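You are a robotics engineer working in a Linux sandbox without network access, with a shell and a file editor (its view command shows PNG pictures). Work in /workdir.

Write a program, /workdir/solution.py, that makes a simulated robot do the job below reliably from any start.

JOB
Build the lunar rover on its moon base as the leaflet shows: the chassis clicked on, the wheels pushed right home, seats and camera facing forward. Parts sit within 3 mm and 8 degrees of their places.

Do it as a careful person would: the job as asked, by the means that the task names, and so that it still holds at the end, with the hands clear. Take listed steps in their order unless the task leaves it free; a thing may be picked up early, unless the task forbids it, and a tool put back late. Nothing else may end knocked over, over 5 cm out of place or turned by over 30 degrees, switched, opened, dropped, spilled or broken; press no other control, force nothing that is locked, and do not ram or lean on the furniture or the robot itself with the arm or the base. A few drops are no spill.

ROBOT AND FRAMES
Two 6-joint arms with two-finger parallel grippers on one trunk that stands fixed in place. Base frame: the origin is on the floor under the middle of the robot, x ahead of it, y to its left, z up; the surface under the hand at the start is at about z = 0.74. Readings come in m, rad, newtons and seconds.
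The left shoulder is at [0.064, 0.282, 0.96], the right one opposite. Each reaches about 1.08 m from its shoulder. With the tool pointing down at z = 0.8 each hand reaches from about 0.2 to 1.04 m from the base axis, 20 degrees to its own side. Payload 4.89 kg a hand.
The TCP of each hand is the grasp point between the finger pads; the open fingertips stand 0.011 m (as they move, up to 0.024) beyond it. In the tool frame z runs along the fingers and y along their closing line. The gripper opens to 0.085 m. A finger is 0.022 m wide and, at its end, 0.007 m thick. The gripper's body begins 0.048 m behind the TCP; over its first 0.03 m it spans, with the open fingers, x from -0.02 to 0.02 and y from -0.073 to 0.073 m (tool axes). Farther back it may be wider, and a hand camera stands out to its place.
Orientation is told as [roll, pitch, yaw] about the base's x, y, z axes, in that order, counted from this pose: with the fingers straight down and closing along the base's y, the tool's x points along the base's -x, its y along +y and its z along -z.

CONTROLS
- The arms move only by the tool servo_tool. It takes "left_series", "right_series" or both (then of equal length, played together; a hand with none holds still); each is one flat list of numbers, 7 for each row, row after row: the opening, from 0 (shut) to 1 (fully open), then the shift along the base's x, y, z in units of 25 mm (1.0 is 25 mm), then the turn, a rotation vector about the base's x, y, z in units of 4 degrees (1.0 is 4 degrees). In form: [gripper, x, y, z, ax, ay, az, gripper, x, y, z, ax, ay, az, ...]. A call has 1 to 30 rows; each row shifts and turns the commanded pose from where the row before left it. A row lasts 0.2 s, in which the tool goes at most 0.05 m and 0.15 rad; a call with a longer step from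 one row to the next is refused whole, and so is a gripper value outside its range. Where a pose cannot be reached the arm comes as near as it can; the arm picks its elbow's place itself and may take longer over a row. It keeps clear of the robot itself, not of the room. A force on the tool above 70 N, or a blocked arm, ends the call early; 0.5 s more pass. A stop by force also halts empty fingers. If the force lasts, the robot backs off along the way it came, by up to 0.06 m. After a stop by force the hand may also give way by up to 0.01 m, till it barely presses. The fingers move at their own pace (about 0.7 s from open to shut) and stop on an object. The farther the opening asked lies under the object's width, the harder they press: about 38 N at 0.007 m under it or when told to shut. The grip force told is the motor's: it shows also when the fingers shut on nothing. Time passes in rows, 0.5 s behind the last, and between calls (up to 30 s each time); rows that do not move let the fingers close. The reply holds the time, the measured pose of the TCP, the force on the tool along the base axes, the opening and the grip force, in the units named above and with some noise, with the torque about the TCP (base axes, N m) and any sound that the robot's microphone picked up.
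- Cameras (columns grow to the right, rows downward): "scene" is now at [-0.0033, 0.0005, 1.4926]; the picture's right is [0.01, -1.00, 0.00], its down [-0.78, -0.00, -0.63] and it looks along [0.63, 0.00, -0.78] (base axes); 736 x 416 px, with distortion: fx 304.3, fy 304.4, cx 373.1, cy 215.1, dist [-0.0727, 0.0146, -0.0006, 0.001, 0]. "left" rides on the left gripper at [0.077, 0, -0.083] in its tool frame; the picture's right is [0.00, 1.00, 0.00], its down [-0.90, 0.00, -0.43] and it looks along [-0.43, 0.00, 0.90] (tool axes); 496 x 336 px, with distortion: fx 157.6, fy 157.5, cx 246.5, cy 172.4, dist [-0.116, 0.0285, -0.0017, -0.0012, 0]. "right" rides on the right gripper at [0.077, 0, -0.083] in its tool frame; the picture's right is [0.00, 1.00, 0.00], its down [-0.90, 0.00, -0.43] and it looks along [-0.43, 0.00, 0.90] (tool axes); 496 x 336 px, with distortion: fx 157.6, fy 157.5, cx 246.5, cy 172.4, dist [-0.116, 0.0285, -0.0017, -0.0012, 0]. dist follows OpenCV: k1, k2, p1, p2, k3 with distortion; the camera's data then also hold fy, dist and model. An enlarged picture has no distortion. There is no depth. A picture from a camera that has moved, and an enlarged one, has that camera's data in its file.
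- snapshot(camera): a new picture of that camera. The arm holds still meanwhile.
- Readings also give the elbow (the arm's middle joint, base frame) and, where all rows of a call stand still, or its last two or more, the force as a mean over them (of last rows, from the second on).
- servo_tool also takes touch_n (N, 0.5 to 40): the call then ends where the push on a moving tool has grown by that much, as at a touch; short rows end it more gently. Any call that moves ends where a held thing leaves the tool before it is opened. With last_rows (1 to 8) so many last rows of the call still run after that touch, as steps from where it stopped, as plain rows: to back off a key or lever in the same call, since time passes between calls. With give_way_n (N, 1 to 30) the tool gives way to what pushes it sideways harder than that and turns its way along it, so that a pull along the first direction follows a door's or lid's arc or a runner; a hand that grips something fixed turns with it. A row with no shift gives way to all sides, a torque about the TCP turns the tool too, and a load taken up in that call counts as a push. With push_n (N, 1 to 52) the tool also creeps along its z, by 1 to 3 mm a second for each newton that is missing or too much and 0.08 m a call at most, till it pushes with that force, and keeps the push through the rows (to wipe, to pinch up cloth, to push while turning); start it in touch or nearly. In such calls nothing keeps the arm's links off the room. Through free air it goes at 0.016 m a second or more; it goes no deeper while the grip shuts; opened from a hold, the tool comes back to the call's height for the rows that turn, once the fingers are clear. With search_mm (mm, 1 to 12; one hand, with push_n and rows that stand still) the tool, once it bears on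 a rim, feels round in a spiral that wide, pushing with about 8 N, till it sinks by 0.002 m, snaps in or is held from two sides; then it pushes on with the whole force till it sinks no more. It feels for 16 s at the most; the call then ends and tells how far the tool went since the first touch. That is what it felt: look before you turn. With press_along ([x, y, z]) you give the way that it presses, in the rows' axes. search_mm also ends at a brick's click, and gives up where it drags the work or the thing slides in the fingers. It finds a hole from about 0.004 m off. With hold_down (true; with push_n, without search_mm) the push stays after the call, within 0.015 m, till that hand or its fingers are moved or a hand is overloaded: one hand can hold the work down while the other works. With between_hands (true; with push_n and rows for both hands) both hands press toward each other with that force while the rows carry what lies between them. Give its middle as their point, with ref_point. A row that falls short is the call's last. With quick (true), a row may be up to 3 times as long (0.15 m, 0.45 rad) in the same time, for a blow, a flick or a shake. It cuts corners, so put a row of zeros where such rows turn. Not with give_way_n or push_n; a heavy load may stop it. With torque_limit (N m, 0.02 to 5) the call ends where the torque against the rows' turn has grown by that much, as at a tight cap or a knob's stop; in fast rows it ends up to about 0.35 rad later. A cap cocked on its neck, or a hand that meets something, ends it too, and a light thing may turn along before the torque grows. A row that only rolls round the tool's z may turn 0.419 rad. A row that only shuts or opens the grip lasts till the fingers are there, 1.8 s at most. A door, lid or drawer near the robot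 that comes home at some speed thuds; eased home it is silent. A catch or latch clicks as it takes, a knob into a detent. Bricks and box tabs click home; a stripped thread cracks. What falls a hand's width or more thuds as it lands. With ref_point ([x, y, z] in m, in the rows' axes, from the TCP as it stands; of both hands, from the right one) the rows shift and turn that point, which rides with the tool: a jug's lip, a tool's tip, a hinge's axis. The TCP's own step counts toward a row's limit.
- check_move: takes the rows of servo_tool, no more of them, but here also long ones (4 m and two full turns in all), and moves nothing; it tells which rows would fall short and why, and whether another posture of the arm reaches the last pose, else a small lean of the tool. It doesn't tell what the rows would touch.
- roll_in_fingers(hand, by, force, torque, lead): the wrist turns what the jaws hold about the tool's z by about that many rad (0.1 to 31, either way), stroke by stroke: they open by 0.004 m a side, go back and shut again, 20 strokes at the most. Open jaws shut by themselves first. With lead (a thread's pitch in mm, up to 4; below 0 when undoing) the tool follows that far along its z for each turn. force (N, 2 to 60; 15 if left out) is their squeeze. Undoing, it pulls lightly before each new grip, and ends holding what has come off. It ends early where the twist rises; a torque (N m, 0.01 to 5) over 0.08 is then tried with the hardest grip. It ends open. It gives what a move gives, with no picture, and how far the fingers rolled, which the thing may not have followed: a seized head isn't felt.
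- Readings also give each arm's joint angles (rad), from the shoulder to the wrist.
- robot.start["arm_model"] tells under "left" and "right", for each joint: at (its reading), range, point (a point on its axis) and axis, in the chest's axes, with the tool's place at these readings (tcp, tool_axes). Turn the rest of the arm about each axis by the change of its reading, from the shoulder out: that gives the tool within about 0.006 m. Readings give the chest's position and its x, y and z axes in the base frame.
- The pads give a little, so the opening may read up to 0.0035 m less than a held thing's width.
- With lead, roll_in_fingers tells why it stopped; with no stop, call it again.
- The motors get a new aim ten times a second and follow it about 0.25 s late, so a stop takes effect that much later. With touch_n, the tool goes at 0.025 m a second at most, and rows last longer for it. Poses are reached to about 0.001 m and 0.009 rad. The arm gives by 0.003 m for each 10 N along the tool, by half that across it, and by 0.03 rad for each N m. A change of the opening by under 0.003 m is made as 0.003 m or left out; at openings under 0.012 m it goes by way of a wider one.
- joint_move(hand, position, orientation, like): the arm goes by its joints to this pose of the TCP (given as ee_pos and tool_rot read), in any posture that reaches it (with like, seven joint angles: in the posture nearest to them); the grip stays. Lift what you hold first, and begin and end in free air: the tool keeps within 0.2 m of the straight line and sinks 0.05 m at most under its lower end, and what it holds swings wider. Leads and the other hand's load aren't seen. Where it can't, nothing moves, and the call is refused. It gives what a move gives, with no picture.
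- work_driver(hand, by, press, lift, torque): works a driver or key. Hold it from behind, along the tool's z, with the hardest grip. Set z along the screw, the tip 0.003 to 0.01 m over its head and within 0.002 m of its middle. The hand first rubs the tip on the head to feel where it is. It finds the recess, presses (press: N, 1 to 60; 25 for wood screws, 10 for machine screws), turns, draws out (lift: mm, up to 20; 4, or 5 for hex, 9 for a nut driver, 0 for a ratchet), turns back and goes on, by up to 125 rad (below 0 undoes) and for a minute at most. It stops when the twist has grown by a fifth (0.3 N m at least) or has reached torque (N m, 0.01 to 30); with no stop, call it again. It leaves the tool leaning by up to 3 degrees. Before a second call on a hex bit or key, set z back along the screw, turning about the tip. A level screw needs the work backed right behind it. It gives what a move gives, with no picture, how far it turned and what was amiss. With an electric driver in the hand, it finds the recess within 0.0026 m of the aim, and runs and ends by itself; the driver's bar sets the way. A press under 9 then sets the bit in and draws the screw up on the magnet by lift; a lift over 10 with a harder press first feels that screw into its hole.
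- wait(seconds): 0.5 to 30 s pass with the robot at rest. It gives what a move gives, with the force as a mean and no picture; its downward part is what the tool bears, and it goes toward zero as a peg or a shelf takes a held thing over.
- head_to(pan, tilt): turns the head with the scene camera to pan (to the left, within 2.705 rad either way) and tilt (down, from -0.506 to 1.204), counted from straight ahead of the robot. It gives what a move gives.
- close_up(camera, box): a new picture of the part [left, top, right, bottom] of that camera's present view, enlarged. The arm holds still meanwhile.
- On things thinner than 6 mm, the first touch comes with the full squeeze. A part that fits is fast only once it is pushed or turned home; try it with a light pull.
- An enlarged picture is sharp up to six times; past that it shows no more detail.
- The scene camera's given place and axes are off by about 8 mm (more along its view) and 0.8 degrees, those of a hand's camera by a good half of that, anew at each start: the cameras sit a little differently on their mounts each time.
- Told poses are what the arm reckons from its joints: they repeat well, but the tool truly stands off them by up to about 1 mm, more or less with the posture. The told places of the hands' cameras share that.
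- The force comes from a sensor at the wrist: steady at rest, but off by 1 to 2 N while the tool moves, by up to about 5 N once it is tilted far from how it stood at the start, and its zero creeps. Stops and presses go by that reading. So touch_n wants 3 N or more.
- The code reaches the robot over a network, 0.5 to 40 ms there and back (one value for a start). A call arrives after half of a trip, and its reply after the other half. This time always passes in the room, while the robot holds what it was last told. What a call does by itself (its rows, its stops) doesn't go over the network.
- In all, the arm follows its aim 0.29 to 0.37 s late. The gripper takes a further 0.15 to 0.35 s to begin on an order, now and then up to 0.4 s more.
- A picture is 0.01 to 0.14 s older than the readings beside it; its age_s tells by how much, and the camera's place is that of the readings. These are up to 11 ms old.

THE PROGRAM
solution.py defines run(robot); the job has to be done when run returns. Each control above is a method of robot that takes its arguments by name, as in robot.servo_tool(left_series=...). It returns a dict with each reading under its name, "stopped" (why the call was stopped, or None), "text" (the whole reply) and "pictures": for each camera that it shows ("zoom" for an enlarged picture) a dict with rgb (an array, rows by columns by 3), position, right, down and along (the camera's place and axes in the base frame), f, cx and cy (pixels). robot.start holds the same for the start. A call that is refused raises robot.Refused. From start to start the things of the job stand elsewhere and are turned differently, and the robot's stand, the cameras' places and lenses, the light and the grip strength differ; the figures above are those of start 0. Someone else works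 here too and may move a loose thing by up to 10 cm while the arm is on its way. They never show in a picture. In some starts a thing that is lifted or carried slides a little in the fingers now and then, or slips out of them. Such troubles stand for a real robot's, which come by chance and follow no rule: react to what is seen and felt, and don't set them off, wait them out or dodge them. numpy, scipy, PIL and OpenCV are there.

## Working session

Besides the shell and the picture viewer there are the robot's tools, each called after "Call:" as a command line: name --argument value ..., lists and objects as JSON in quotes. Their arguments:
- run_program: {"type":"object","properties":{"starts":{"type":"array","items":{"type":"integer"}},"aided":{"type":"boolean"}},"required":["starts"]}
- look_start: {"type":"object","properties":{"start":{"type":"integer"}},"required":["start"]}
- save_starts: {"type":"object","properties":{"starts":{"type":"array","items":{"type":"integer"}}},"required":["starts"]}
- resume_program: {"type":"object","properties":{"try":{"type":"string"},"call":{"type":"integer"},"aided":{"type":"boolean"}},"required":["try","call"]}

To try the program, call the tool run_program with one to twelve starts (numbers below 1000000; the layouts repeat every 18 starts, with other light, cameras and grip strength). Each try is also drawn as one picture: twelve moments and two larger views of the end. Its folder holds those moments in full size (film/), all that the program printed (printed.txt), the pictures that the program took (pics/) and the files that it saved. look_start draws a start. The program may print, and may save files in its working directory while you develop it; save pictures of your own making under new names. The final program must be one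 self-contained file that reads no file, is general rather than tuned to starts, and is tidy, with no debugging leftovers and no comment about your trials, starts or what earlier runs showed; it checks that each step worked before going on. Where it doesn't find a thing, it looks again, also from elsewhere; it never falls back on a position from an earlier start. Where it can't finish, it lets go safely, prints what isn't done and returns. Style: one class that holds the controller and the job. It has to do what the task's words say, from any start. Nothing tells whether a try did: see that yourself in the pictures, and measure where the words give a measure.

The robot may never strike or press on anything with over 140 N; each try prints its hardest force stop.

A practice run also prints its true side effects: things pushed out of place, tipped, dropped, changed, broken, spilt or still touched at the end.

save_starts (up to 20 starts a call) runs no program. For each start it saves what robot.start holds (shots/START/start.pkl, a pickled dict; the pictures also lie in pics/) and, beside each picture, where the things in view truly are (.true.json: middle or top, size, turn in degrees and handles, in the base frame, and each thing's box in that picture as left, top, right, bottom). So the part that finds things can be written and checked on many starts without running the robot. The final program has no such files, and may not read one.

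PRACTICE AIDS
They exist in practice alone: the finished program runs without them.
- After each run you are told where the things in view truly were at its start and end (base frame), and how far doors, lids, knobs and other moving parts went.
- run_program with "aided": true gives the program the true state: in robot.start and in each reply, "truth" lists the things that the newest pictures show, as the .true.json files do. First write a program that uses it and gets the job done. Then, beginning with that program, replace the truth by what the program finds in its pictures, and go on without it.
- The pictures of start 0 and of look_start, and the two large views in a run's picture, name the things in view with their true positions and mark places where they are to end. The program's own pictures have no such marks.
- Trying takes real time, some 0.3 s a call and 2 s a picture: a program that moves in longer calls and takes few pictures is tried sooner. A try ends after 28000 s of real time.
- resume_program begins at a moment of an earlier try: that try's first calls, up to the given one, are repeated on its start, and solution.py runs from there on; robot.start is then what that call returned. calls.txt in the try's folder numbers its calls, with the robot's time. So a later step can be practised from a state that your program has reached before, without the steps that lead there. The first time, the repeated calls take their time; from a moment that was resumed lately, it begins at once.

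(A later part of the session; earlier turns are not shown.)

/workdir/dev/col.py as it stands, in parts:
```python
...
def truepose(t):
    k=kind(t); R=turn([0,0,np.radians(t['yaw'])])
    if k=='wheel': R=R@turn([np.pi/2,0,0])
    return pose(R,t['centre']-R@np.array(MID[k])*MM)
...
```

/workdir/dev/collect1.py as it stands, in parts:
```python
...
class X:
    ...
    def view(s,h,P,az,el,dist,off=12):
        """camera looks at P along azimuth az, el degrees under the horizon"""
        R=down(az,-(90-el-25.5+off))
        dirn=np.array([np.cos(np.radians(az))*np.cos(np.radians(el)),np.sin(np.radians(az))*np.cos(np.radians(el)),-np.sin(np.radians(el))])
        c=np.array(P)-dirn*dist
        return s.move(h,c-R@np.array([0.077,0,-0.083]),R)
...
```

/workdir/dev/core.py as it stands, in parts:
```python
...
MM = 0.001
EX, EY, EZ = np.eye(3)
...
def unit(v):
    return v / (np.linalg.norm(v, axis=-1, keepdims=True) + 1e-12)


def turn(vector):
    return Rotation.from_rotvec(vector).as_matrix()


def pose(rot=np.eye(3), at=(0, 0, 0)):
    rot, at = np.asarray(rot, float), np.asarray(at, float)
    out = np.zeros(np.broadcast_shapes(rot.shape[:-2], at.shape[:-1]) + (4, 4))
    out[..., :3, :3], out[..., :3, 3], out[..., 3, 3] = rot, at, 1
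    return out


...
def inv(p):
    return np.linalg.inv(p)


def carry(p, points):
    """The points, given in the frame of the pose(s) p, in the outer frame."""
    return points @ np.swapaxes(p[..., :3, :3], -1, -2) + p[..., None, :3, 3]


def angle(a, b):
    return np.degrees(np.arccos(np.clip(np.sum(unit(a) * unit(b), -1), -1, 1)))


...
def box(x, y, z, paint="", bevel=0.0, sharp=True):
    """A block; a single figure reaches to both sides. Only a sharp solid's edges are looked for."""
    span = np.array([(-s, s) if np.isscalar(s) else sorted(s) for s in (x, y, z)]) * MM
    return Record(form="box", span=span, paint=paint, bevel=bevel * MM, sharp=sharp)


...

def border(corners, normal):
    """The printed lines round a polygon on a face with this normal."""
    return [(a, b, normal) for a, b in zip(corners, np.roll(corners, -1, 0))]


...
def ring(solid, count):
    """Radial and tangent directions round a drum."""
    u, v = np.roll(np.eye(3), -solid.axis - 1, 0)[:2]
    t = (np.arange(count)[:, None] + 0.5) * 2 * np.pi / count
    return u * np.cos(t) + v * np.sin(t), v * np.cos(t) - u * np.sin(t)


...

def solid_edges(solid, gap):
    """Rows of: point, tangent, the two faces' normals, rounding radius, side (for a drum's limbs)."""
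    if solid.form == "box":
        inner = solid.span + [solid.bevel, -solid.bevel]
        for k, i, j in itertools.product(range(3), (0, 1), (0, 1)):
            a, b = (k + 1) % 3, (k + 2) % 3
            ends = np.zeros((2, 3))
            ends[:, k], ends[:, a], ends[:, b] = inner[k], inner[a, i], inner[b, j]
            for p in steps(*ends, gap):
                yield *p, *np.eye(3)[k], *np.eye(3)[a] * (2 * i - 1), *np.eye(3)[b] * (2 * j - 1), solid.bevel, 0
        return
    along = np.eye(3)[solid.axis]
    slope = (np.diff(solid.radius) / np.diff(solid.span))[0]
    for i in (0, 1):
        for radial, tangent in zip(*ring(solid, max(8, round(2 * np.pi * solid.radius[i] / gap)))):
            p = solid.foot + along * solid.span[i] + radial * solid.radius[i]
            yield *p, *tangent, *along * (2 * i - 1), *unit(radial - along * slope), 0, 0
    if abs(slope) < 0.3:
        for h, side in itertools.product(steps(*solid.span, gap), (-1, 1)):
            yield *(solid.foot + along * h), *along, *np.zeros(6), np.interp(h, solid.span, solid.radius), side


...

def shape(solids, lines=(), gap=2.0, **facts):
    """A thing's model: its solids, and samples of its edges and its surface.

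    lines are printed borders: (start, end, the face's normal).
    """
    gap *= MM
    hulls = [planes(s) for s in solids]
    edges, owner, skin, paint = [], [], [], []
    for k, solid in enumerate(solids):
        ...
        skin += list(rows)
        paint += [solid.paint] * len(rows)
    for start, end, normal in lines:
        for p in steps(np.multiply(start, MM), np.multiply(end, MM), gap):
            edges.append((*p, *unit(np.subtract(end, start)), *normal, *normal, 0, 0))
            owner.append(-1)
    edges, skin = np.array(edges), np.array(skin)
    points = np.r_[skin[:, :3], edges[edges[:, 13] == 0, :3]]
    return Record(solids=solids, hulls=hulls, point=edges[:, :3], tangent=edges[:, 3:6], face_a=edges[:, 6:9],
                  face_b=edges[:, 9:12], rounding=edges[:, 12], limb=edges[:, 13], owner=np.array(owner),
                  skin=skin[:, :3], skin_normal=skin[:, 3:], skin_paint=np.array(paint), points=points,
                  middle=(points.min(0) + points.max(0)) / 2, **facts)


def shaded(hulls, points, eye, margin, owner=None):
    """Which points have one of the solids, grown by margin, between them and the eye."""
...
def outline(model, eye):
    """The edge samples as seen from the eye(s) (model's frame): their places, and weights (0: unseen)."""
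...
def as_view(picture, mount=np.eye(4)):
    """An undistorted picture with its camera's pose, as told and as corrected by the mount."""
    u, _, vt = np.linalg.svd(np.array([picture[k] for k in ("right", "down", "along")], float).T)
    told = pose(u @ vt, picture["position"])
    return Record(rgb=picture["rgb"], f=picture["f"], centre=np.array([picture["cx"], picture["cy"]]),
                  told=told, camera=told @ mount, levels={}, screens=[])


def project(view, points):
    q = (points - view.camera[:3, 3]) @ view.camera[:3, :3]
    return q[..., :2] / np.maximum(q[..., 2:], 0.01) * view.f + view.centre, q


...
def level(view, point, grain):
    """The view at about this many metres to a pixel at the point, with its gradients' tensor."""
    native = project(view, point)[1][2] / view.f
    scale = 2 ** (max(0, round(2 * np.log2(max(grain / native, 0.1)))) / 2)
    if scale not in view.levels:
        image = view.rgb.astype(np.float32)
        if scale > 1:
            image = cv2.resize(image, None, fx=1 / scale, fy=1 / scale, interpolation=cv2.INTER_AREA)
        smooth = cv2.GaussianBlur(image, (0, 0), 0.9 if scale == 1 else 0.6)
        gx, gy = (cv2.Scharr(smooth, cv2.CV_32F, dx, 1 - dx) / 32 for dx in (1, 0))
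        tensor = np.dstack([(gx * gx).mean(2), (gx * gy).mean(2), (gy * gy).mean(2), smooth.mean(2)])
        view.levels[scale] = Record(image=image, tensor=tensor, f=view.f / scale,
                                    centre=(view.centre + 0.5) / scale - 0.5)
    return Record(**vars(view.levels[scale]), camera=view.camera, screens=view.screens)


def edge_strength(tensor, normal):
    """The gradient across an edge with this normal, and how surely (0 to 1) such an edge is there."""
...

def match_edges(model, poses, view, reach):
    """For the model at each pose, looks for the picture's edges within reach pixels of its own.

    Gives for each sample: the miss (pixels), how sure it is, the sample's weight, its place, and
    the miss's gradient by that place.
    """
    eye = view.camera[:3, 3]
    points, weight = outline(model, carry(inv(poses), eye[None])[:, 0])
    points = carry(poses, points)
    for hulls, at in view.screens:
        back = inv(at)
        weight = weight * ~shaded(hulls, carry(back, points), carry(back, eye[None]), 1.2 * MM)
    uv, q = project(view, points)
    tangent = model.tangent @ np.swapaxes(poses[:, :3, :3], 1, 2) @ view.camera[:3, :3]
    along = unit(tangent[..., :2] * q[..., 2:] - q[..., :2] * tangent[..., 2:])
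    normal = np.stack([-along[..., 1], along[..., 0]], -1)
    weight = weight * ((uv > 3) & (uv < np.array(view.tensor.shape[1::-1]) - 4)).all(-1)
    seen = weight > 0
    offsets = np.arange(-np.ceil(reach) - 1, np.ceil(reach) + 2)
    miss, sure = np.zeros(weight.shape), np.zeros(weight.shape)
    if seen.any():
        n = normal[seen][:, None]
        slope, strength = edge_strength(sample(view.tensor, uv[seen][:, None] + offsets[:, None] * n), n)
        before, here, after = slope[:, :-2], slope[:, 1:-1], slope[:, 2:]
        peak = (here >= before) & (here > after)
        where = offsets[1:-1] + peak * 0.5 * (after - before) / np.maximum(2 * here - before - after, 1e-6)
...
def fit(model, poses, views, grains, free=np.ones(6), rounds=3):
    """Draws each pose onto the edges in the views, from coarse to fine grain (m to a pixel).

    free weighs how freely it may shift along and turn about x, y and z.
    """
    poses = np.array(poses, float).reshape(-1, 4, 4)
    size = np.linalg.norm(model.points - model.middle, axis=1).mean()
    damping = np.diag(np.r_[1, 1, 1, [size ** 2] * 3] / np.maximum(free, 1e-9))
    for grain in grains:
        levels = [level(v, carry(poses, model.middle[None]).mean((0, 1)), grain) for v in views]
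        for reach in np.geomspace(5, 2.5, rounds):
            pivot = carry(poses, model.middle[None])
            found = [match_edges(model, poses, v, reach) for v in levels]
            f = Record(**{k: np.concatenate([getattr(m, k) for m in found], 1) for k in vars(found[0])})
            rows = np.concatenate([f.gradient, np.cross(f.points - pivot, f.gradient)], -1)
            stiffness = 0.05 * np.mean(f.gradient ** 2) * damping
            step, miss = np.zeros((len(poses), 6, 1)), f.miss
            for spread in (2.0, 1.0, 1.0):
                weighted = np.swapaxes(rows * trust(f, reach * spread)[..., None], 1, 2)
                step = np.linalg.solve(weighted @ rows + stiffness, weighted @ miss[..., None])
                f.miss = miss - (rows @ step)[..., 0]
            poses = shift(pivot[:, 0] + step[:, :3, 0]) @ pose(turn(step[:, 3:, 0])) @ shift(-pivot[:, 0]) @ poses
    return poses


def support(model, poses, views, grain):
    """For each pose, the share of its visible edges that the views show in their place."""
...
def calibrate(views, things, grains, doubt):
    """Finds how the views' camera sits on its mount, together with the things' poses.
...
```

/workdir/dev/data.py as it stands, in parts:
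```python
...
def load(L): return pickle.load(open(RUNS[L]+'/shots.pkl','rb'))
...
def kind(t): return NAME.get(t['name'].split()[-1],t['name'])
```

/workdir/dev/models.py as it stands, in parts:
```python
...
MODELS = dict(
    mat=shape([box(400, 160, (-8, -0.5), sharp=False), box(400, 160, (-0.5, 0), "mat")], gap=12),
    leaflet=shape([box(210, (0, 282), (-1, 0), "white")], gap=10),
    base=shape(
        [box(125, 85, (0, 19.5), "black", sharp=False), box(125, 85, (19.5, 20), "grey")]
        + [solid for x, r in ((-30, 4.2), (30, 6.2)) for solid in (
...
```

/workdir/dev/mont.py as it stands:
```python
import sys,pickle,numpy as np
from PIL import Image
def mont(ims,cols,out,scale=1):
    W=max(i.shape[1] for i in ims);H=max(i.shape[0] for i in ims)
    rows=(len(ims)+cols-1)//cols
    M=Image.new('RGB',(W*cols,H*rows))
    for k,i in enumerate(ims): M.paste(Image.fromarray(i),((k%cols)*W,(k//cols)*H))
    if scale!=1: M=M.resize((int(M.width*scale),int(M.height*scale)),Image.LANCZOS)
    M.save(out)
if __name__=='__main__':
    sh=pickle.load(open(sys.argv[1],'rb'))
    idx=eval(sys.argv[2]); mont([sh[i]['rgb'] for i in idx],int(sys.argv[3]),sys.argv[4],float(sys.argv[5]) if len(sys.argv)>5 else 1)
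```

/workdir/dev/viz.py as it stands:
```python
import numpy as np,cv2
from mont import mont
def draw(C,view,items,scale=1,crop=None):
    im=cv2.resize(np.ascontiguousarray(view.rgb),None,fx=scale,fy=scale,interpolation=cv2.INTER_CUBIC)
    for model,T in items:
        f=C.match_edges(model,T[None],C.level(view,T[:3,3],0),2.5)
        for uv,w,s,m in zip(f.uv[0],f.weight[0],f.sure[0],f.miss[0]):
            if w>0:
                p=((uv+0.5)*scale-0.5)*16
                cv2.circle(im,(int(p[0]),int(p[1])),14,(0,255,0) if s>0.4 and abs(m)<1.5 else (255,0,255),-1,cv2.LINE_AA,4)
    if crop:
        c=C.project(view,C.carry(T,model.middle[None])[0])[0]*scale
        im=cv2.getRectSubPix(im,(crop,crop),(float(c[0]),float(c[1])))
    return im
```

View /tmp/m.png

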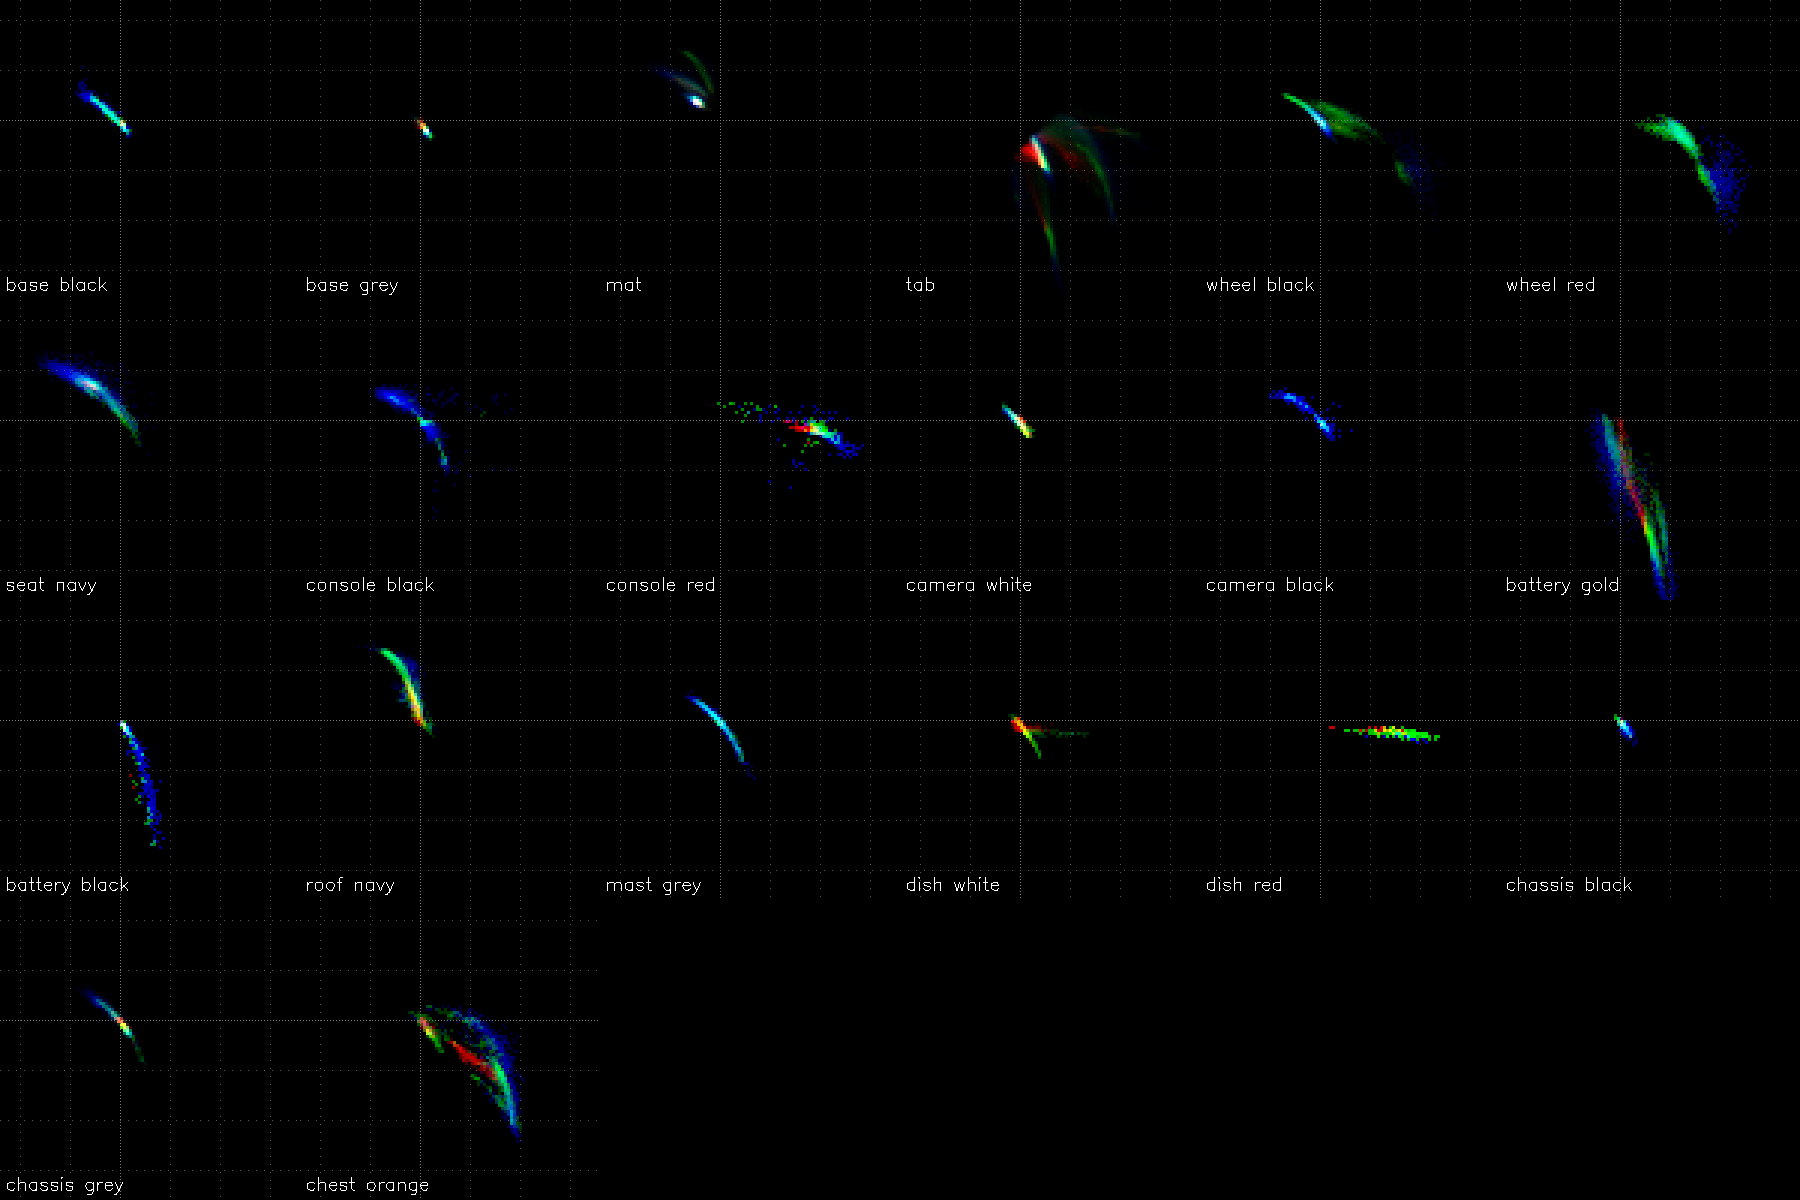

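```bash
cd /workdir/dev; cat > find.py <<'E'
from core import *
from scipy import sparse

# For each paint: stretches of tint (log red/green, log blue/green), each with its range of brightness.
PAINTS = dict(
    mat=[((-0.17, 0.15), (-0.28, 0.23), (50, 200)), ((-0.22, 0.18), (-0.5, 0.4), (1, 60))],
    wood=[((0.08, -0.27), (0.29, -0.47), (20, 260))],
    navy=[((-0.3, 0.4), (-0.65, 0.6), (10, 170)), ((-0.06, 0.26), (-0.3, 0.7), (25, 200))],
    black=[((-0.1, 0.08), (0.1, -0.12), (1, 85))],
    grey=[((-0.07, 0.05), (0.07, -0.11), (35, 240))],
    white=[((-0.05, 0.03), (0.07, -0.11), (65, 260))],
    gold=[((0.05, -0.6), (0.45, -1.8), (15, 260))],
    orange=[((0.45, -0.25), (0.9, -0.6), (20, 260)), ((0.7, -0.2), (0.95, -1.1), (20, 150))],
    red=[((0.5, -0.05), (1.2, -0.25), (20, 260))],
)


def paint_maps(image):
    """For each paint, how well (0 to 1) each pixel speaks for a thing of that paint; under "", for any thing."""
    image = cv2.GaussianBlur(image, (0, 0), 0.7)
    light, logs = image.mean(2) + 1, np.log(image + 3)
    u, v, spread = logs[..., 0] - logs[..., 1], logs[..., 2] - logs[..., 1], 0.055 + 1.5 / light
    like = {}
    for paint, stretches in PAINTS.items():
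        for (u0, v0), (u1, v1), (dim, bright) in stretches:
            du, dv = u1 - u0, v1 - v0
            t = np.clip(((u - u0) * du + (v - v0) * dv) / (du * du + dv * dv), 0, 1)
            off = ((u - u0 - t * du) ** 2 + (v - v0 - t * dv) ** 2) / spread ** 2
            off += (np.log(np.clip(light, dim, bright) / light) / 0.2) ** 2
            like[paint] = np.maximum(like.get(paint, 0), np.exp(-off / 2))
    ground = np.maximum(like["mat"], like["wood"])
    thing = np.max([like[p] for p in like if p not in ("mat", "wood")], 0) + 0.03
    maps = {p: (0.7 * like[p] + 0.3 * thing) / (ground + thing) for p in like}
    return maps | {"": thing / (ground + thing), "mat": like["mat"] / (ground + thing)}


def window(view, point, grain, reach):
    """The part of the view within reach of the point, at this grain, with its paints."""
    uv, q = project(view, point)
    zoom = q[2] / view.f / grain
    half = int(reach / grain)
    image = view.rgb
    corner = np.clip(np.round(uv - half / zoom), 0, np.array(image.shape[1::-1]) - 8).astype(int)
    return None
E
python3 - <<'E'
import sys; sys.path.insert(0,'/workdir/dev')
from find import *; from data import *; from mont import mont
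import time
ims=[]
for L in(4,16,14,5):
    m,tr=pickle.load(open(f'/tmp/mosaic{L}.pkl','rb'))
    im=cv2.resize(m['rgb'].astype(np.float32),None,fx=.5,fy=.5,interpolation=cv2.INTER_AREA)[100:430,150:1130]
    t=time.time(); P=paint_maps(im); print(time.time()-t)
    ims+=[im.astype(np.uint8),(np.dstack([P['']*.6+.4*P['gold'],P['black']*.5+P['']*.5,P['navy']])*255).astype(np.uint8)]
mont(ims,2,'/tmp/m.png')
E
```

```text
0.04941129684448242
0.0426793098449707
0.037336111068725586
0.037006378173828125
```

View /tmp/m.png

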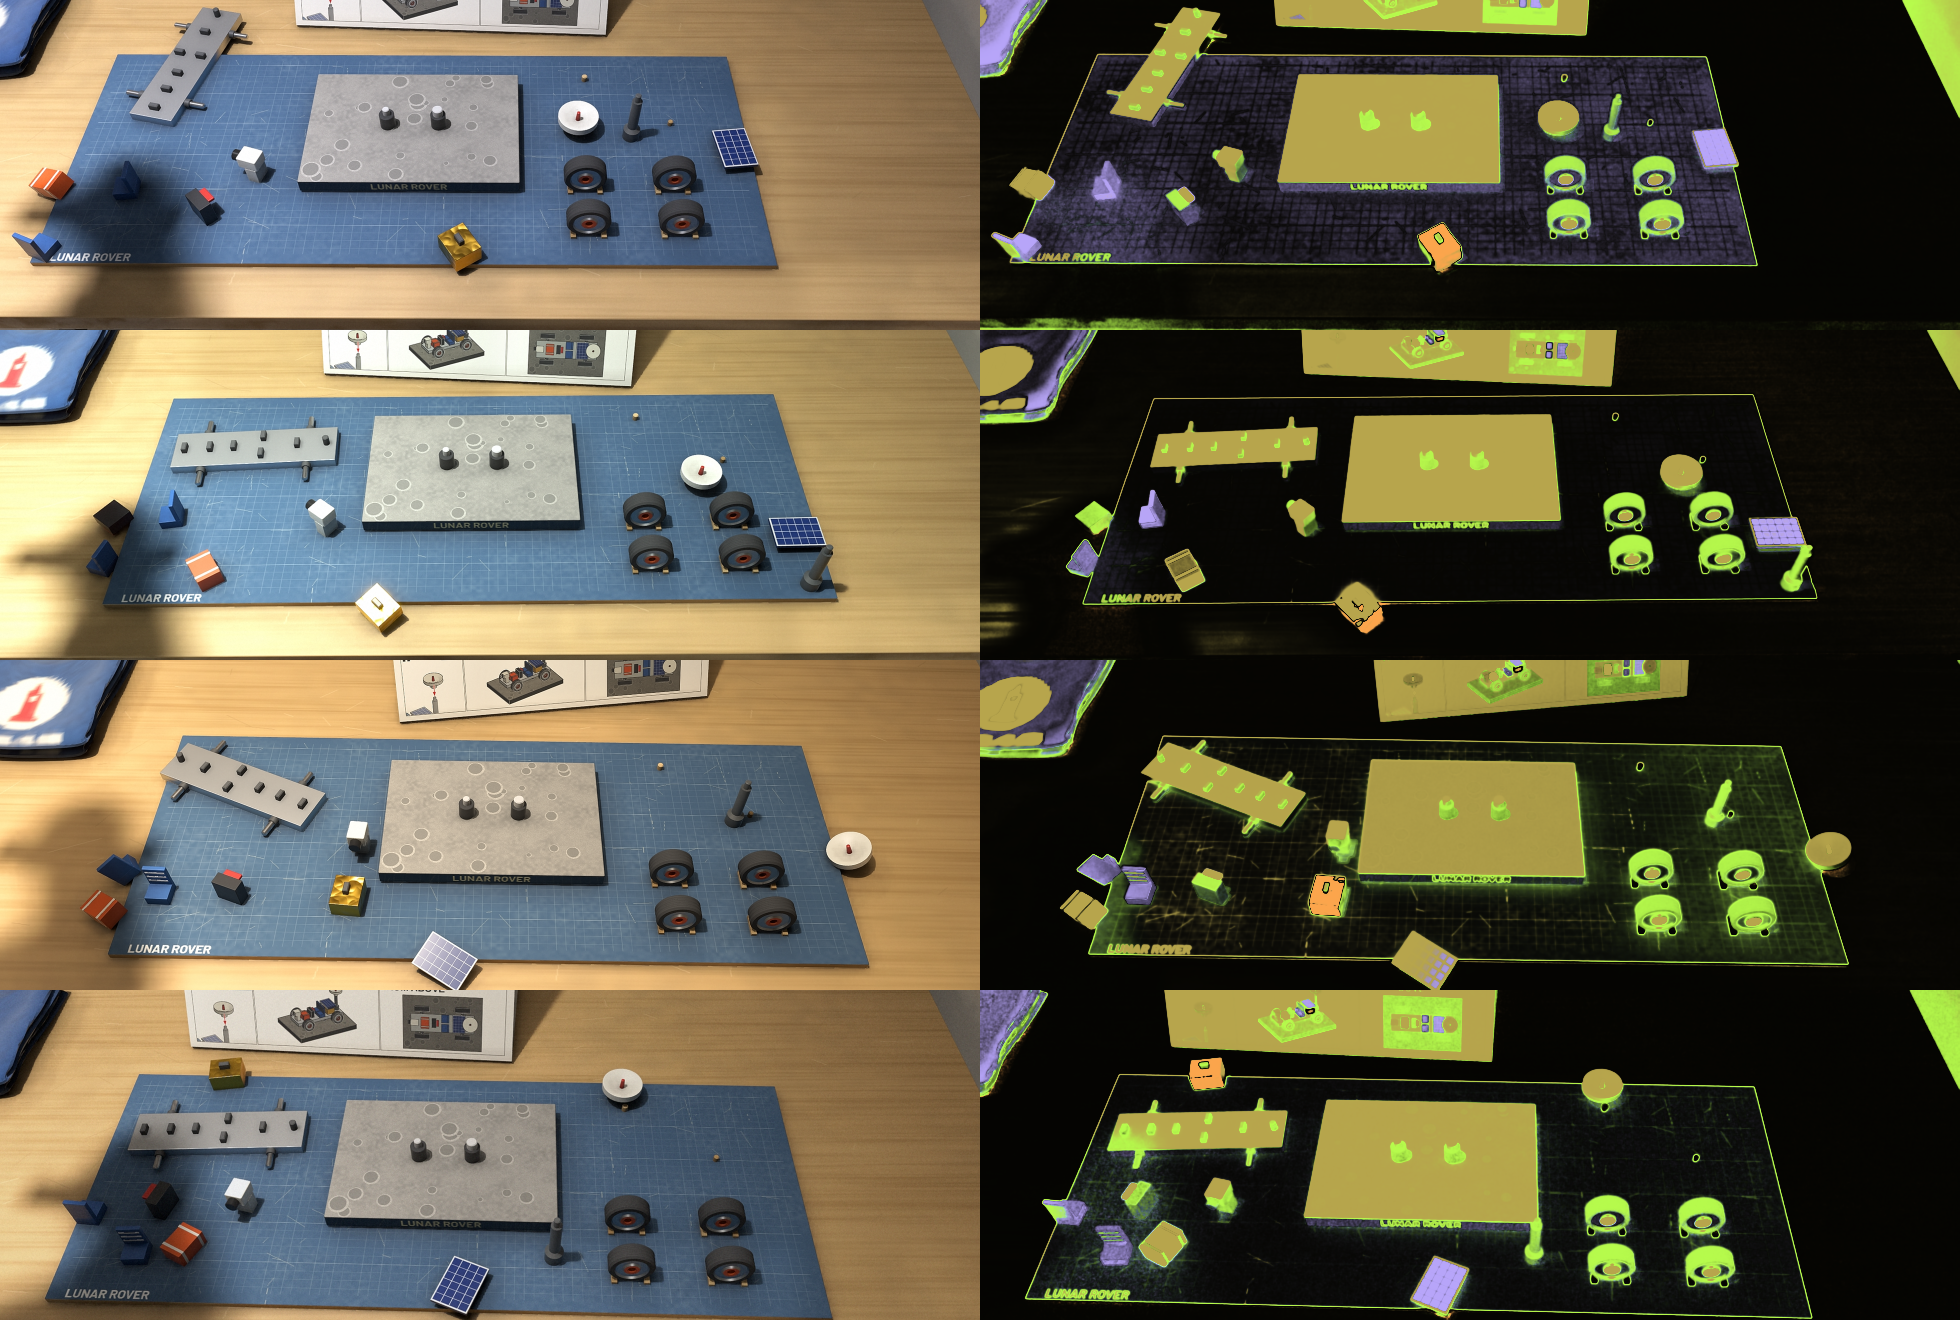

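```bash
cd /workdir/dev; python3 - <<'E'
s=open('find.py').read()
s=s[:s.index('def window(')]
s=s.replace('''def paint_maps(image):
    """For each paint, how well (0 to 1) each pixel speaks for a thing of that paint; under "", for any thing."""
    image = cv2.GaussianBlur(image, (0, 0), 0.7)
    light, logs = image.mean(2) + 1, np.log(image + 3)
    u, v, spread = logs[..., 0] - logs[..., 1], logs[..., 2] - logs[..., 1], 0.055 + 1.5 / light
''','''def paint_maps(image):
    """For each paint, how well (0 to 1) each pixel speaks for a thing of that paint; under "", for any thing."""
    image = cv2.GaussianBlur(image, (0, 0), 0.7)
    light, logs = image.mean(2) + 1, np.log(image + 3)
    u, v, spread = logs[..., 0] - logs[..., 1], logs[..., 2] - logs[..., 1], 0.055 + 1.5 / light
    lit_mat = (np.hypot(u + 0.23, v - 0.19) < 0.14) & (light > 70)
    if lit_mat.mean() > 0.04:
        u, v = u - np.median(u[lit_mat]) - 0.23, v - np.median(v[lit_mat]) + 0.19
''')
s+='''def cues(seen):
    """A level's maps, stacked: edges in eight directions, then the paints."""
    if not seen.stack:
        directions = np.arange(8) * np.pi / 8
        edges = [edge_strength(seen.tensor, np.array([np.cos(t), np.sin(t)], np.float32))[1] for t in directions]
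        paints = paint_maps(seen.image)
        seen.stack.append(np.array([cv2.GaussianBlur(e, (0, 0), 0.9) for e in edges] + [paints[p] for p in CHANNELS]))
    return seen.stack[0]


CHANNELS = ["", *PAINTS]


def hit_plane(view, uv, height):
    """Where the rays through these pixels meet the level plane(s)."""
    ray = np.concatenate([(uv - view.centre) / view.f, np.ones_like(uv[..., :1])], -1) @ view.camera[:3, :3].T
    eye = view.camera[:3, 3]
    return eye + ray * ((height - eye[2]) / np.minimum(ray[..., 2], -1e-3))[..., None]


def in_picture(view, uv):
    return ((uv > 3) & (uv < np.array(view.tensor.shape[1::-1]) - 4)).all(-1)


def unscreened(view, points):
    """Which of the points no other known thing hides."""
    free = np.ones(points.shape[:-1], bool)
    for hulls, at in view.screens:
        back = inv(at)
        free &= ~shaded(hulls, carry(back, points), carry(back, view.camera[None, :3, 3]), 1.2 * MM)
    return free


def skin_samples(model, poses, view):
    """The surface samples' pixels, the channels of their paints, and their weights (0: unseen)."""
    eye = carry(inv(poses), view.camera[None, :3, 3])
    facing = np.sum(unit(eye - model.skin) * model.skin_normal, -1)
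    weight = np.where(facing > 0.2, facing, 0) * ~shaded(model.hulls, model.skin + model.skin_normal * 0.3 * MM, eye, 0)
    channel = 8 + np.array([CHANNELS.index(p) for p in model.skin_paint])
    points = carry(poses, model.skin)
    return points, np.broadcast_to(channel, weight.shape), weight * (model.skin_paint != "")


def search(model, turns, view, point, radius, floor, keep):
    """The poses that suit the view best, among those of these turns that rest on the floor near the point."""
    seen = level(view, point, model.grain)
    rough = model.rough
    height = floor - ((rough.points - model.middle) @ turns[:, 2].T).min(0)
    centre = project(seen, point)[0]

    def resting(uv):
        return pose(turns, hit_plane(seen, uv, height) - turns @ model.middle)

    poses = resting(centre)
    points, weight = outline(rough, carry(inv(poses), seen.camera[None, :3, 3])[:, 0])
    uv, _, normal = edge_pixels(rough, poses, carry(poses, points), seen)
    channel = np.round(np.arctan2(normal[..., 1], normal[..., 0]) * 8 / np.pi).astype(int) % 8
    skin, skin_channel, skin_weight = skin_samples(rough, poses, seen)
    uv = np.round(np.concatenate([uv, project(seen, skin)[0]], 1)).astype(int)
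    channel = np.c_[channel, skin_channel]
    weight = np.concatenate([share * w / (w.sum(1, keepdims=True) + 1)
                             for share, w in ((0.65, weight), (0.35, skin_weight))], 1)
    reach = int(radius * seen.f / project(seen, point)[1][2]) + 1
    stack = cues(seen)
    rows = np.nonzero(weight)[0]
    uv, channel, weight = uv[weight > 0], channel[weight > 0], weight[weight > 0]
    low, high = uv.min(0) - reach, uv.max(0) + reach + 1
    xs, ys = (np.clip(np.arange(low[k], high[k]), 0, stack.shape[2 - k] - 1) for k in (0, 1))
    patches = np.lib.stride_tricks.sliding_window_view(stack[:, ys[:, None], xs], (2 * reach + 1,) * 2, (1, 2))
    cells, columns = np.unique(np.ravel_multi_index((channel, *(uv - low - reach).T[::-1]), patches.shape[:3]),
                               return_inverse=True)
    table = sparse.csr_matrix((weight.astype(np.float32), (rows, columns)), (len(turns), len(cells)))
    scores = table @ patches[np.unravel_index(cells, patches.shape[:3])].reshape(len(cells), -1)
    offsets = np.stack(np.unravel_index(scores.argmax(1), patches.shape[3:])[::-1], -1) - reach
    best = np.argsort(-scores.max(1))[:keep]
    return resting(centre + offsets)[best]


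def merit(model, poses, views, grain):
    """How well (0 to 1) each pose suits the views, by the edges and by the paints."""
    poses = np.reshape(poses, (-1, 4, 4))
    hits = total = 0
    for view in views:
        seen = level(view, carry(poses, model.middle[None]).mean((0, 1)), model.grain)
        points, channel, weight = skin_samples(model.rough, poses, seen)
        uv = project(seen, points)[0]
        weight = weight * in_picture(seen, uv) * unscreened(seen, points)
        x, y = np.moveaxis(np.round(uv).astype(int) * (weight > 0)[..., None], -1, 0)
        hits, total = hits + np.sum(weight * cues(seen)[channel, y, x], 1), total + weight.sum(1)
    return 0.7 * support(model, poses, views, grain) + 0.3 * hits / (total + 1)


def spots(model, view, floor, count, allowed):
    """Points at which the view shows a patch of about the model's size and paint."""
    seen = level(view, hit_plane(view, np.array(view.rgb.shape[1::-1]) / 2, floor), 2 * model.grain)
    stack = cues(seen)
    paints, counts = np.unique(model.skin_paint[model.skin_paint != ""], return_counts=True)
    own = stack[8 + CHANNELS.index(paints[counts.argmax()])]
    grid = hit_plane(seen, np.indices(own.shape[::-1]).T.astype(float), floor + model.size / 2)
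    taken = np.zeros(own.shape, np.uint8)
    for hulls, at in view.screens:
        pass
    free = allowed(grid, seen)
    sigma = 0.5 * model.size * seen.f / project(seen, grid[own.shape[0] // 2, own.shape[1] // 2])[1][2]
    response = cv2.GaussianBlur(own * free, (0, 0), sigma) - 0.6 * cv2.GaussianBlur(stack[8] * free, (0, 0), 3 * sigma)
    peaks = (response == cv2.dilate(response, np.ones((int(sigma) * 2 + 1,) * 2))) & (response > 0.06)
    return grid[peaks][np.argsort(-response[peaks])[:count]]


def postures(ups, yaw_step, yaw_range=360):
    """The turns that point each of these directions of a model upward, at every yaw."""
    ups = unit(np.array(ups, float) + [0, 1e-6, 0])
    tips = turn(unit(np.cross(ups, EZ)) * np.radians(angle(ups, EZ))[:, None])
    yaws = turn(np.outer(np.radians(np.arange(0, yaw_range, yaw_step)), EZ))
    return (yaws @ tips[:, None]).reshape(-1, 3, 3)
'''
open('find.py','w').write(s)
s=open('core.py').read()
s=s.replace('''    for hulls, at in view.screens:
        back = inv(at)
        weight = weight * ~shaded(hulls, carry(back, points), carry(back, eye[None]), 1.2 * MM)
    uv, q = project(view, points)
    tangent = model.tangent @ np.swapaxes(poses[:, :3, :3], 1, 2) @ view.camera[:3, :3]
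    along = unit(tangent[..., :2] * q[..., 2:] - q[..., :2] * tangent[..., 2:])
    normal = np.stack([-along[..., 1], along[..., 0]], -1)
    weight = weight * ((uv > 3) & (uv < np.array(view.tensor.shape[1::-1]) - 4)).all(-1)
''','''    uv, q, normal = edge_pixels(model, poses, points, view)
    weight = weight * in_picture(view, uv) * unscreened(view, points)
''')
s=s.replace('''def match_edges(''','''def in_picture(view, uv):
    return ((uv > 3) & (uv < np.array(view.tensor.shape[1::-1]) - 4)).all(-1)


def unscreened(view, points):
    """Which of the points no other known thing hides."""
    free = np.ones(points.shape[:-1], bool)
    for hulls, at in view.screens:
        back = inv(at)
        free &= ~shaded(hulls, carry(back, points), carry(back, view.camera[None, :3, 3]), 1.2 * MM)
    return free


def edge_pixels(model, poses, points, view):
    """The edge samples' pixels, their places in the camera's frame, and the edges' normals in the picture."""
    uv, q = project(view, points)
    tangent = model.tangent @ np.swapaxes(poses[:, :3, :3], 1, 2) @ view.camera[:3, :3]
    along = unit(tangent[..., :2] * q[..., 2:] - q[..., :2] * tangent[..., 2:])
    return uv, q, np.stack([-along[..., 1], along[..., 0]], -1)


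def match_edges(''')
s=s.replace("centre=(view.centre + 0.5) / scale - 0.5)","centre=(view.centre + 0.5) / scale - 0.5, stack=[])")
s=s.replace('''    return Record(solids=solids, hulls=hulls, point=edges[:, :3], tangent=edges[:, 3:6], face_a=edges[:, 6:9],
                  face_b=edges[:, 9:12], rounding=edges[:, 12], limb=edges[:, 13], owner=np.array(owner),
                  skin=skin[:, :3], skin_normal=skin[:, 3:], skin_paint=np.array(paint), points=points,
                  middle=(points.min(0) + points.max(0)) / 2, **facts)
''','''    middle = (points.min(0) + points.max(0)) / 2
    return Record(solids=solids, hulls=hulls, point=edges[:, :3], tangent=edges[:, 3:6], face_a=edges[:, 6:9],
                  face_b=edges[:, 9:12], rounding=edges[:, 12], limb=edges[:, 13], owner=np.array(owner),
                  skin=skin[:, :3], skin_normal=skin[:, 3:], skin_paint=np.array(paint), points=points,
                  middle=middle, size=np.linalg.norm(points - middle, axis=1).mean(), grain=0.55 * gap)


def thing(solids, lines=(), gap=2.0, **facts):
    """A model with a rougher one for searching, and other facts about the thing."""
    return Record(**vars(shape(solids, lines, gap)), rough=shape(solids, lines, 2 * gap), **facts)
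''').replace("def shape(solids, lines=(), gap=2.0, **facts):","def shape(solids, lines=(), gap=2.0):")
s=s.replace('''    size = np.linalg.norm(model.points - model.middle, axis=1).mean()
    damping = np.diag(np.r_[1, 1, 1, [size ** 2] * 3]''','''    damping = np.diag(np.r_[1, 1, 1, [model.size ** 2] * 3]''')
open('core.py','w').write(s)
s=open('find.py').read()
a=s.index('def in_picture'); b=s.index('def skin_samples'); s=s[:a]+s[b:]
open('find.py','w').write(s)
s=open('models.py').read().replace('=shape(','=thing(')
open('models.py','w').write(s)
E
cat > t2.py <<'E'
import sys,time
from find import *; from data import *; from models import MODELS; from col import truepose; import core as C
from viz import draw; from mont import mont
LEVEL=np.array([1,1,0,0,0,1.])
def area(g,seen): return (g[...,0]>.25)&(g[...,0]<1.1)&(abs(g[...,1])<.62)
def find(m,v,floor,turns,count,radius,free,allowed=area):
    out=[]
    for p in spots(m,v,floor,count,allowed):
        P=search(m,turns,v,p,radius,floor,6); P=fit(m.rough,P,[v],[m.grain],free); s=merit(m,P,[v],m.grain/2); out.append((s.max(),P[s.argmax()]))
    return sorted(out,key=lambda a:-a[0])
for L in range(18):
    pic,tr=pickle.load(open(f'/tmp/mosaic{L}.pkl','rb')); v=as_view(pic); t0=time.time()
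    r=find(MODELS['base'],v,.748,postures([EZ],6,180),3,.04,np.array([1,1,1,.1,.1,1]))
    T=truepose(tr[0]); print(L,'base',np.array([a[0] for a in r]),(r[0][1][:3,3]-T[:3,3])*1e3,round(time.time()-t0,1),end=' ');t0=time.time()
    r=find(MODELS['mat'],v,.748,postures([EZ],3,180),3,.2,np.array([1,1,1,1,1,1]))
    t=[t for t in tr if kind(t)=='mat']
    print('mat',np.array([a[0] for a in r]),(r[0][1][:3,3]-(t[0]['centre'] if t else 0))*1e3,round(time.time()-t0,1),end=' ');t0=time.time()
    print()
E
python3 t2.py
```

```text
Traceback (most recent call last):
  File "/workdir/dev/t2.py", line 13, in <module>
    r=find(MODELS['base'],v,.748,postures([EZ],6,180),3,.04,np.array([1,1,1,.1,.1,1]))
  File "/workdir/dev/t2.py", line 9, in find
    P=search(m,turns,v,p,radius,floor,6); P=fit(m.rough,P,[v],[m.grain],free); s=merit(m,P,[v],m.grain/2); out.append((s.max(),P[s.argmax()]))
  File "/workdir/dev/find.py", line 84, in search
    skin, skin_channel, skin_weight = skin_samples(rough, poses, seen)
                                      ~~~~~~~~~~~~^^^^^^^^^^^^^^^^^^^^
  File "/workdir/dev/find.py", line 64, in skin_samples
    weight = np.where(facing > 0.2, facing, 0) * ~shaded(model.hulls, model.skin + model.skin_normal * 0.3 * MM, eye, 0)
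                                                  ~~~~~~^^^^^^^^^^^^^^^^^^^^^^^^^^^^^^^^^^^^^^^^^^^^^^^^^^^^^^^^^^^^^^^^
  File "/workdir/dev/core.py", line 190, in shaded
    hidden |= (enter < leave) & (True if owner is None else owner != k)
ValueError: non-broadcastable output operand with shape (485,) doesn't match the broadcast shape (30,485)
```

```bash
cd /workdir/dev; python3 - <<'E'
s=open('core.py').read()
s=s.replace("hidden |= (enter < leave) & (True if owner is None else owner != k)","hidden = hidden | (enter < leave) & (True if owner is None else owner != k)")
s=s.replace('''def solid_edges(''','''def corners(solid):
    if solid.form == "box":
        return np.array(list(itertools.product(*solid.span)))
    along, radial = np.eye(3)[solid.axis], ring(solid, 12)[0]
    return np.concatenate([solid.foot + along * h + radial * r for h, r in zip(solid.span, solid.radius)])


def solid_edges(''')
s=s.replace('''    for hulls, at in view.screens:
        back = inv(at)
        free &= ~shaded(hulls, carry''','''    for model, at in view.screens:
        back = inv(at)
        free &= ~shaded(model.hulls, carry''')
s=s.replace('''def border(corners, normal):
    """The printed lines round a polygon on a face with this normal."""
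    return [(a, b, normal) for a, b in zip(corners, np.roll(corners, -1, 0))]''','''def border(polygon, normal):
    """The printed lines round a polygon on a face with this normal."""
    return [(a, b, normal) for a, b in zip(polygon, np.roll(polygon, -1, 0))]''')
open('core.py','w').write(s)
s=open('find.py').read()
s=s.replace('''    taken = np.zeros(own.shape, np.uint8)
    for hulls, at in view.screens:
        pass
    free = allowed(grid, seen)
''','''    free = allowed(grid).astype(np.uint8)
    for other, at in view.screens:
        for solid in other.solids:
            cv2.fillConvexPoly(free, cv2.convexHull(project(seen, carry(at, corners(solid)))[0].astype(np.int32)), 0)
    free = cv2.erode(free, np.ones((3, 3)))
''')
open('find.py','w').write(s)
E
sed -i 's/def area(g,seen)/def area(g)/' t2.py; python3 t2.py
```

```text
0 base [0.58 0.5  0.38] [-363.43  148.69   -1.51] 0.5 mat [0.78 0.78] [603.91  -3.33 747.81] 0.2 
1 base [0.53 0.53 0.47] [-345.07  146.8    18.84] 0.4 mat [0.78 0.78] [ 659.25 -109.17  740.11] 0.3 
2 base [0.55 0.49 0.47] [-314.03  161.61   25.24] 0.4 mat [0.8 0.8] [651.12 -27.21 748.53] 0.4 
3 base [0.57 0.51 0.39] [-374.54   99.27    1.05] 0.4 mat [0.73 0.73] [598.23  56.67 769.33] 0.3 
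4 base [0.57 0.45 0.35] [-347.96   80.95    3.8 ] 0.5 mat [0.77 0.76] [596.71 100.88 755.11] 0.2 
5 base [0.45 0.34 0.31] [-219.95 -735.09    1.99] 0.4 mat [0.78 0.78] [528.63  61.19 759.13] 0.2 
6 base [0.56 0.45 0.41] [-313.84  136.74   -7.46] 0.4 mat [0.72 0.72] [626.28  50.2  751.09] 0.3 
7 base [0.5  0.46 0.44] [-340.36  412.19   -7.84] 0.5 mat [0.81] [665.09  -0.24 751.82] 0.2 
8 base [0.7  0.57 0.4 ] [-349.97  184.08    7.7 ] 0.5 mat [0.8 0.8] [552.02 -44.76 743.28] 0.2 
9 base [0.54 0.53 0.49] [-410.24 -478.23   -9.04] 0.4 mat [0.69] [607.94 -94.95 736.03] 0.1 
10 base [0.51 0.5  0.45] [-334.61   95.19   11.57] 0.4 mat [0.72] [643.86 -77.39 742.48] 0.2 
11 base [0.43 0.43 0.37] [-355.07 -425.74   -1.25] 0.4 mat [0.77] [710.81 -45.74 748.06] 0.2 
12 base [0.4  0.39 0.39] [-395.12  351.01  -20.94] 0.4 mat [0.71] [712.91  52.38 737.28] 0.2 
13 base [0.5  0.48 0.48] [-354.27  106.06    1.37] 0.5 mat [0.78 0.78] [595.99  57.81 745.52] 0.2 
14 base [0.56 0.53 0.3 ] [-336.4   141.44    2.94] 0.5 mat [0.78 0.78] [561.66   6.04 745.24] 0.2 
15 base [0.81 0.53 0.34] [-336.15  607.19    2.88] 0.7 mat [0.71] [507.58 -39.58 753.92] 0.1 
16 base [0.56 0.52 0.41] [-351.62  117.63   -4.91] 0.4 mat [0.79 0.79] [600.04  31.15 734.87] 0.2 
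17 base [0.49 0.45 0.44] [-324.53  483.25   -6.91] 0.4 mat [0.78 0.78] [ 648.13 -104.98  749.29] 0.3 
```

```bash
cd /workdir/dev; python3 - <<'E'
s=open('find.py').read()
s=s.replace('''    paints, counts = np.unique(model.skin_paint[model.skin_paint != ""], return_counts=True)
    own = stack[8 + CHANNELS.index(paints[counts.argmax()])]
''','''    own = stack[8 + CHANNELS.index(model.solids[0].paint)]
''')
s=s.replace("free = allowed(grid).astype(np.uint8)","free = np.ones(own.shape, np.uint8)")
s=s.replace("& (response > 0.06)","& (response > 0.06) & allowed(grid)")
open('find.py','w').write(s)
s=open('models.py').read()
s=s.replace('''[box(400, 160, (-8, -0.5), sharp=False), box(400, 160, (-0.5, 0), "mat")]''','''[box(400, 160, (-0.5, 0), "mat"), box(400, 160, (-8, -0.5), sharp=False)]''')
s=s.replace('''[box(125, 85, (0, 19.5), "black", sharp=False), box(125, 85, (19.5, 20), "grey")]''','''[box(125, 85, (19.5, 20), "grey"), box(125, 85, (0, 19.5), sharp=False)]''')
open('models.py','w').write(s)
E
cat > t2.py <<'E'
import sys,time
from find import *; from data import *; from models import MODELS; from col import truepose; import core as C
from viz import draw; from mont import mont
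LEVEL=np.array([1,1,0,0,0,1.])
def find(m,v,floor,turns,count,radius,free,allowed):
    out=[]
    for p in spots(m,v,floor,count,allowed):
        P=search(m,turns,v,p,radius,floor,6); P=fit(m.rough,P,[v],[m.grain],free); s=merit(m,P,[v],m.grain/2); out.append((s.max(),P[s.argmax()]))
    return sorted(out,key=lambda a:-a[0])
def near(T,d): return lambda g:(np.abs(carry(inv(T),g)[...,:2])<np.array([.4,.16])+d).all(-1)
if __name__=='__main__':
 ims=[]
 for L in range(18):
    pic,tr=pickle.load(open(f'/tmp/mosaic{L}.pkl','rb')); v=as_view(pic); t0=time.time()
    r=find(MODELS['mat'],v,.748,postures([EZ],3,180),2,.2,np.ones(6),lambda g:abs(g[...,1])<.45); mat=r[0][1]
    r=find(MODELS['base'],v,.748,postures([EZ],6,180),3,.04,np.array([1,1,1,.1,.1,1]),near(mat,.02)); base=r[0][1]
    T=truepose(tr[0]); print(L,'base',np.array([a[0] for a in r]),(r[0][1][:3,3]-T[:3,3])*1e3,end=' ')
    T=pose(turn([0,0,np.radians(tr[0]['yaw'])]),T[:3,3])
    mount,(base,mat)=calibrate([v],[(MODELS['base'],T,np.zeros(6)),(MODELS['mat'],pose(turn([0,0,np.arctan2(mat[1,0],mat[0,0])]),[*(mat[:2,3]+T[:2,3]-base[:2,3]),.748]),LEVEL)],[8e-3,4e-3,2e-3,1e-3],np.array([.005,.005,.01,.015,.015,.015]))
    print('mount',mount[:3,3]*1e3,Rotation.from_matrix(mount[:3,:3]).as_rotvec()*1e3,support(MODELS['base'],base,[v],.001),support(MODELS['mat'],mat,[v],.002),mat[:3,3],round(time.time()-t0,1))
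    pickle.dump((mount,mat),open(f'/tmp/scal{L}.pkl','wb'))
E
python3 t2.py
```

```text
0 base [0.89 0.46 0.41] [-0.3  -2.35 -4.29] mount [-7.7  -7.5   0.62] [-4.17  5.    5.55] [0.85] [0.91] [0.61 0.   0.75] 0.9
1 base [0.89 0.44 0.42] [  3.87  -0.55 -13.15] mount [-1.56 -6.59 -7.55] [-1.71  1.56 -2.79] [0.66] [0.78] [ 0.66 -0.11  0.75] 0.8Traceback (most recent call last):
  File "/workdir/dev/t2.py", line 15, in <module>
    r=find(MODELS['mat'],v,.748,postures([EZ],3,180),2,.2,np.ones(6),lambda g:abs(g[...,1])<.45); mat=r[0][1]
                                                                                                      ~^^^
IndexError: list index out of range
```

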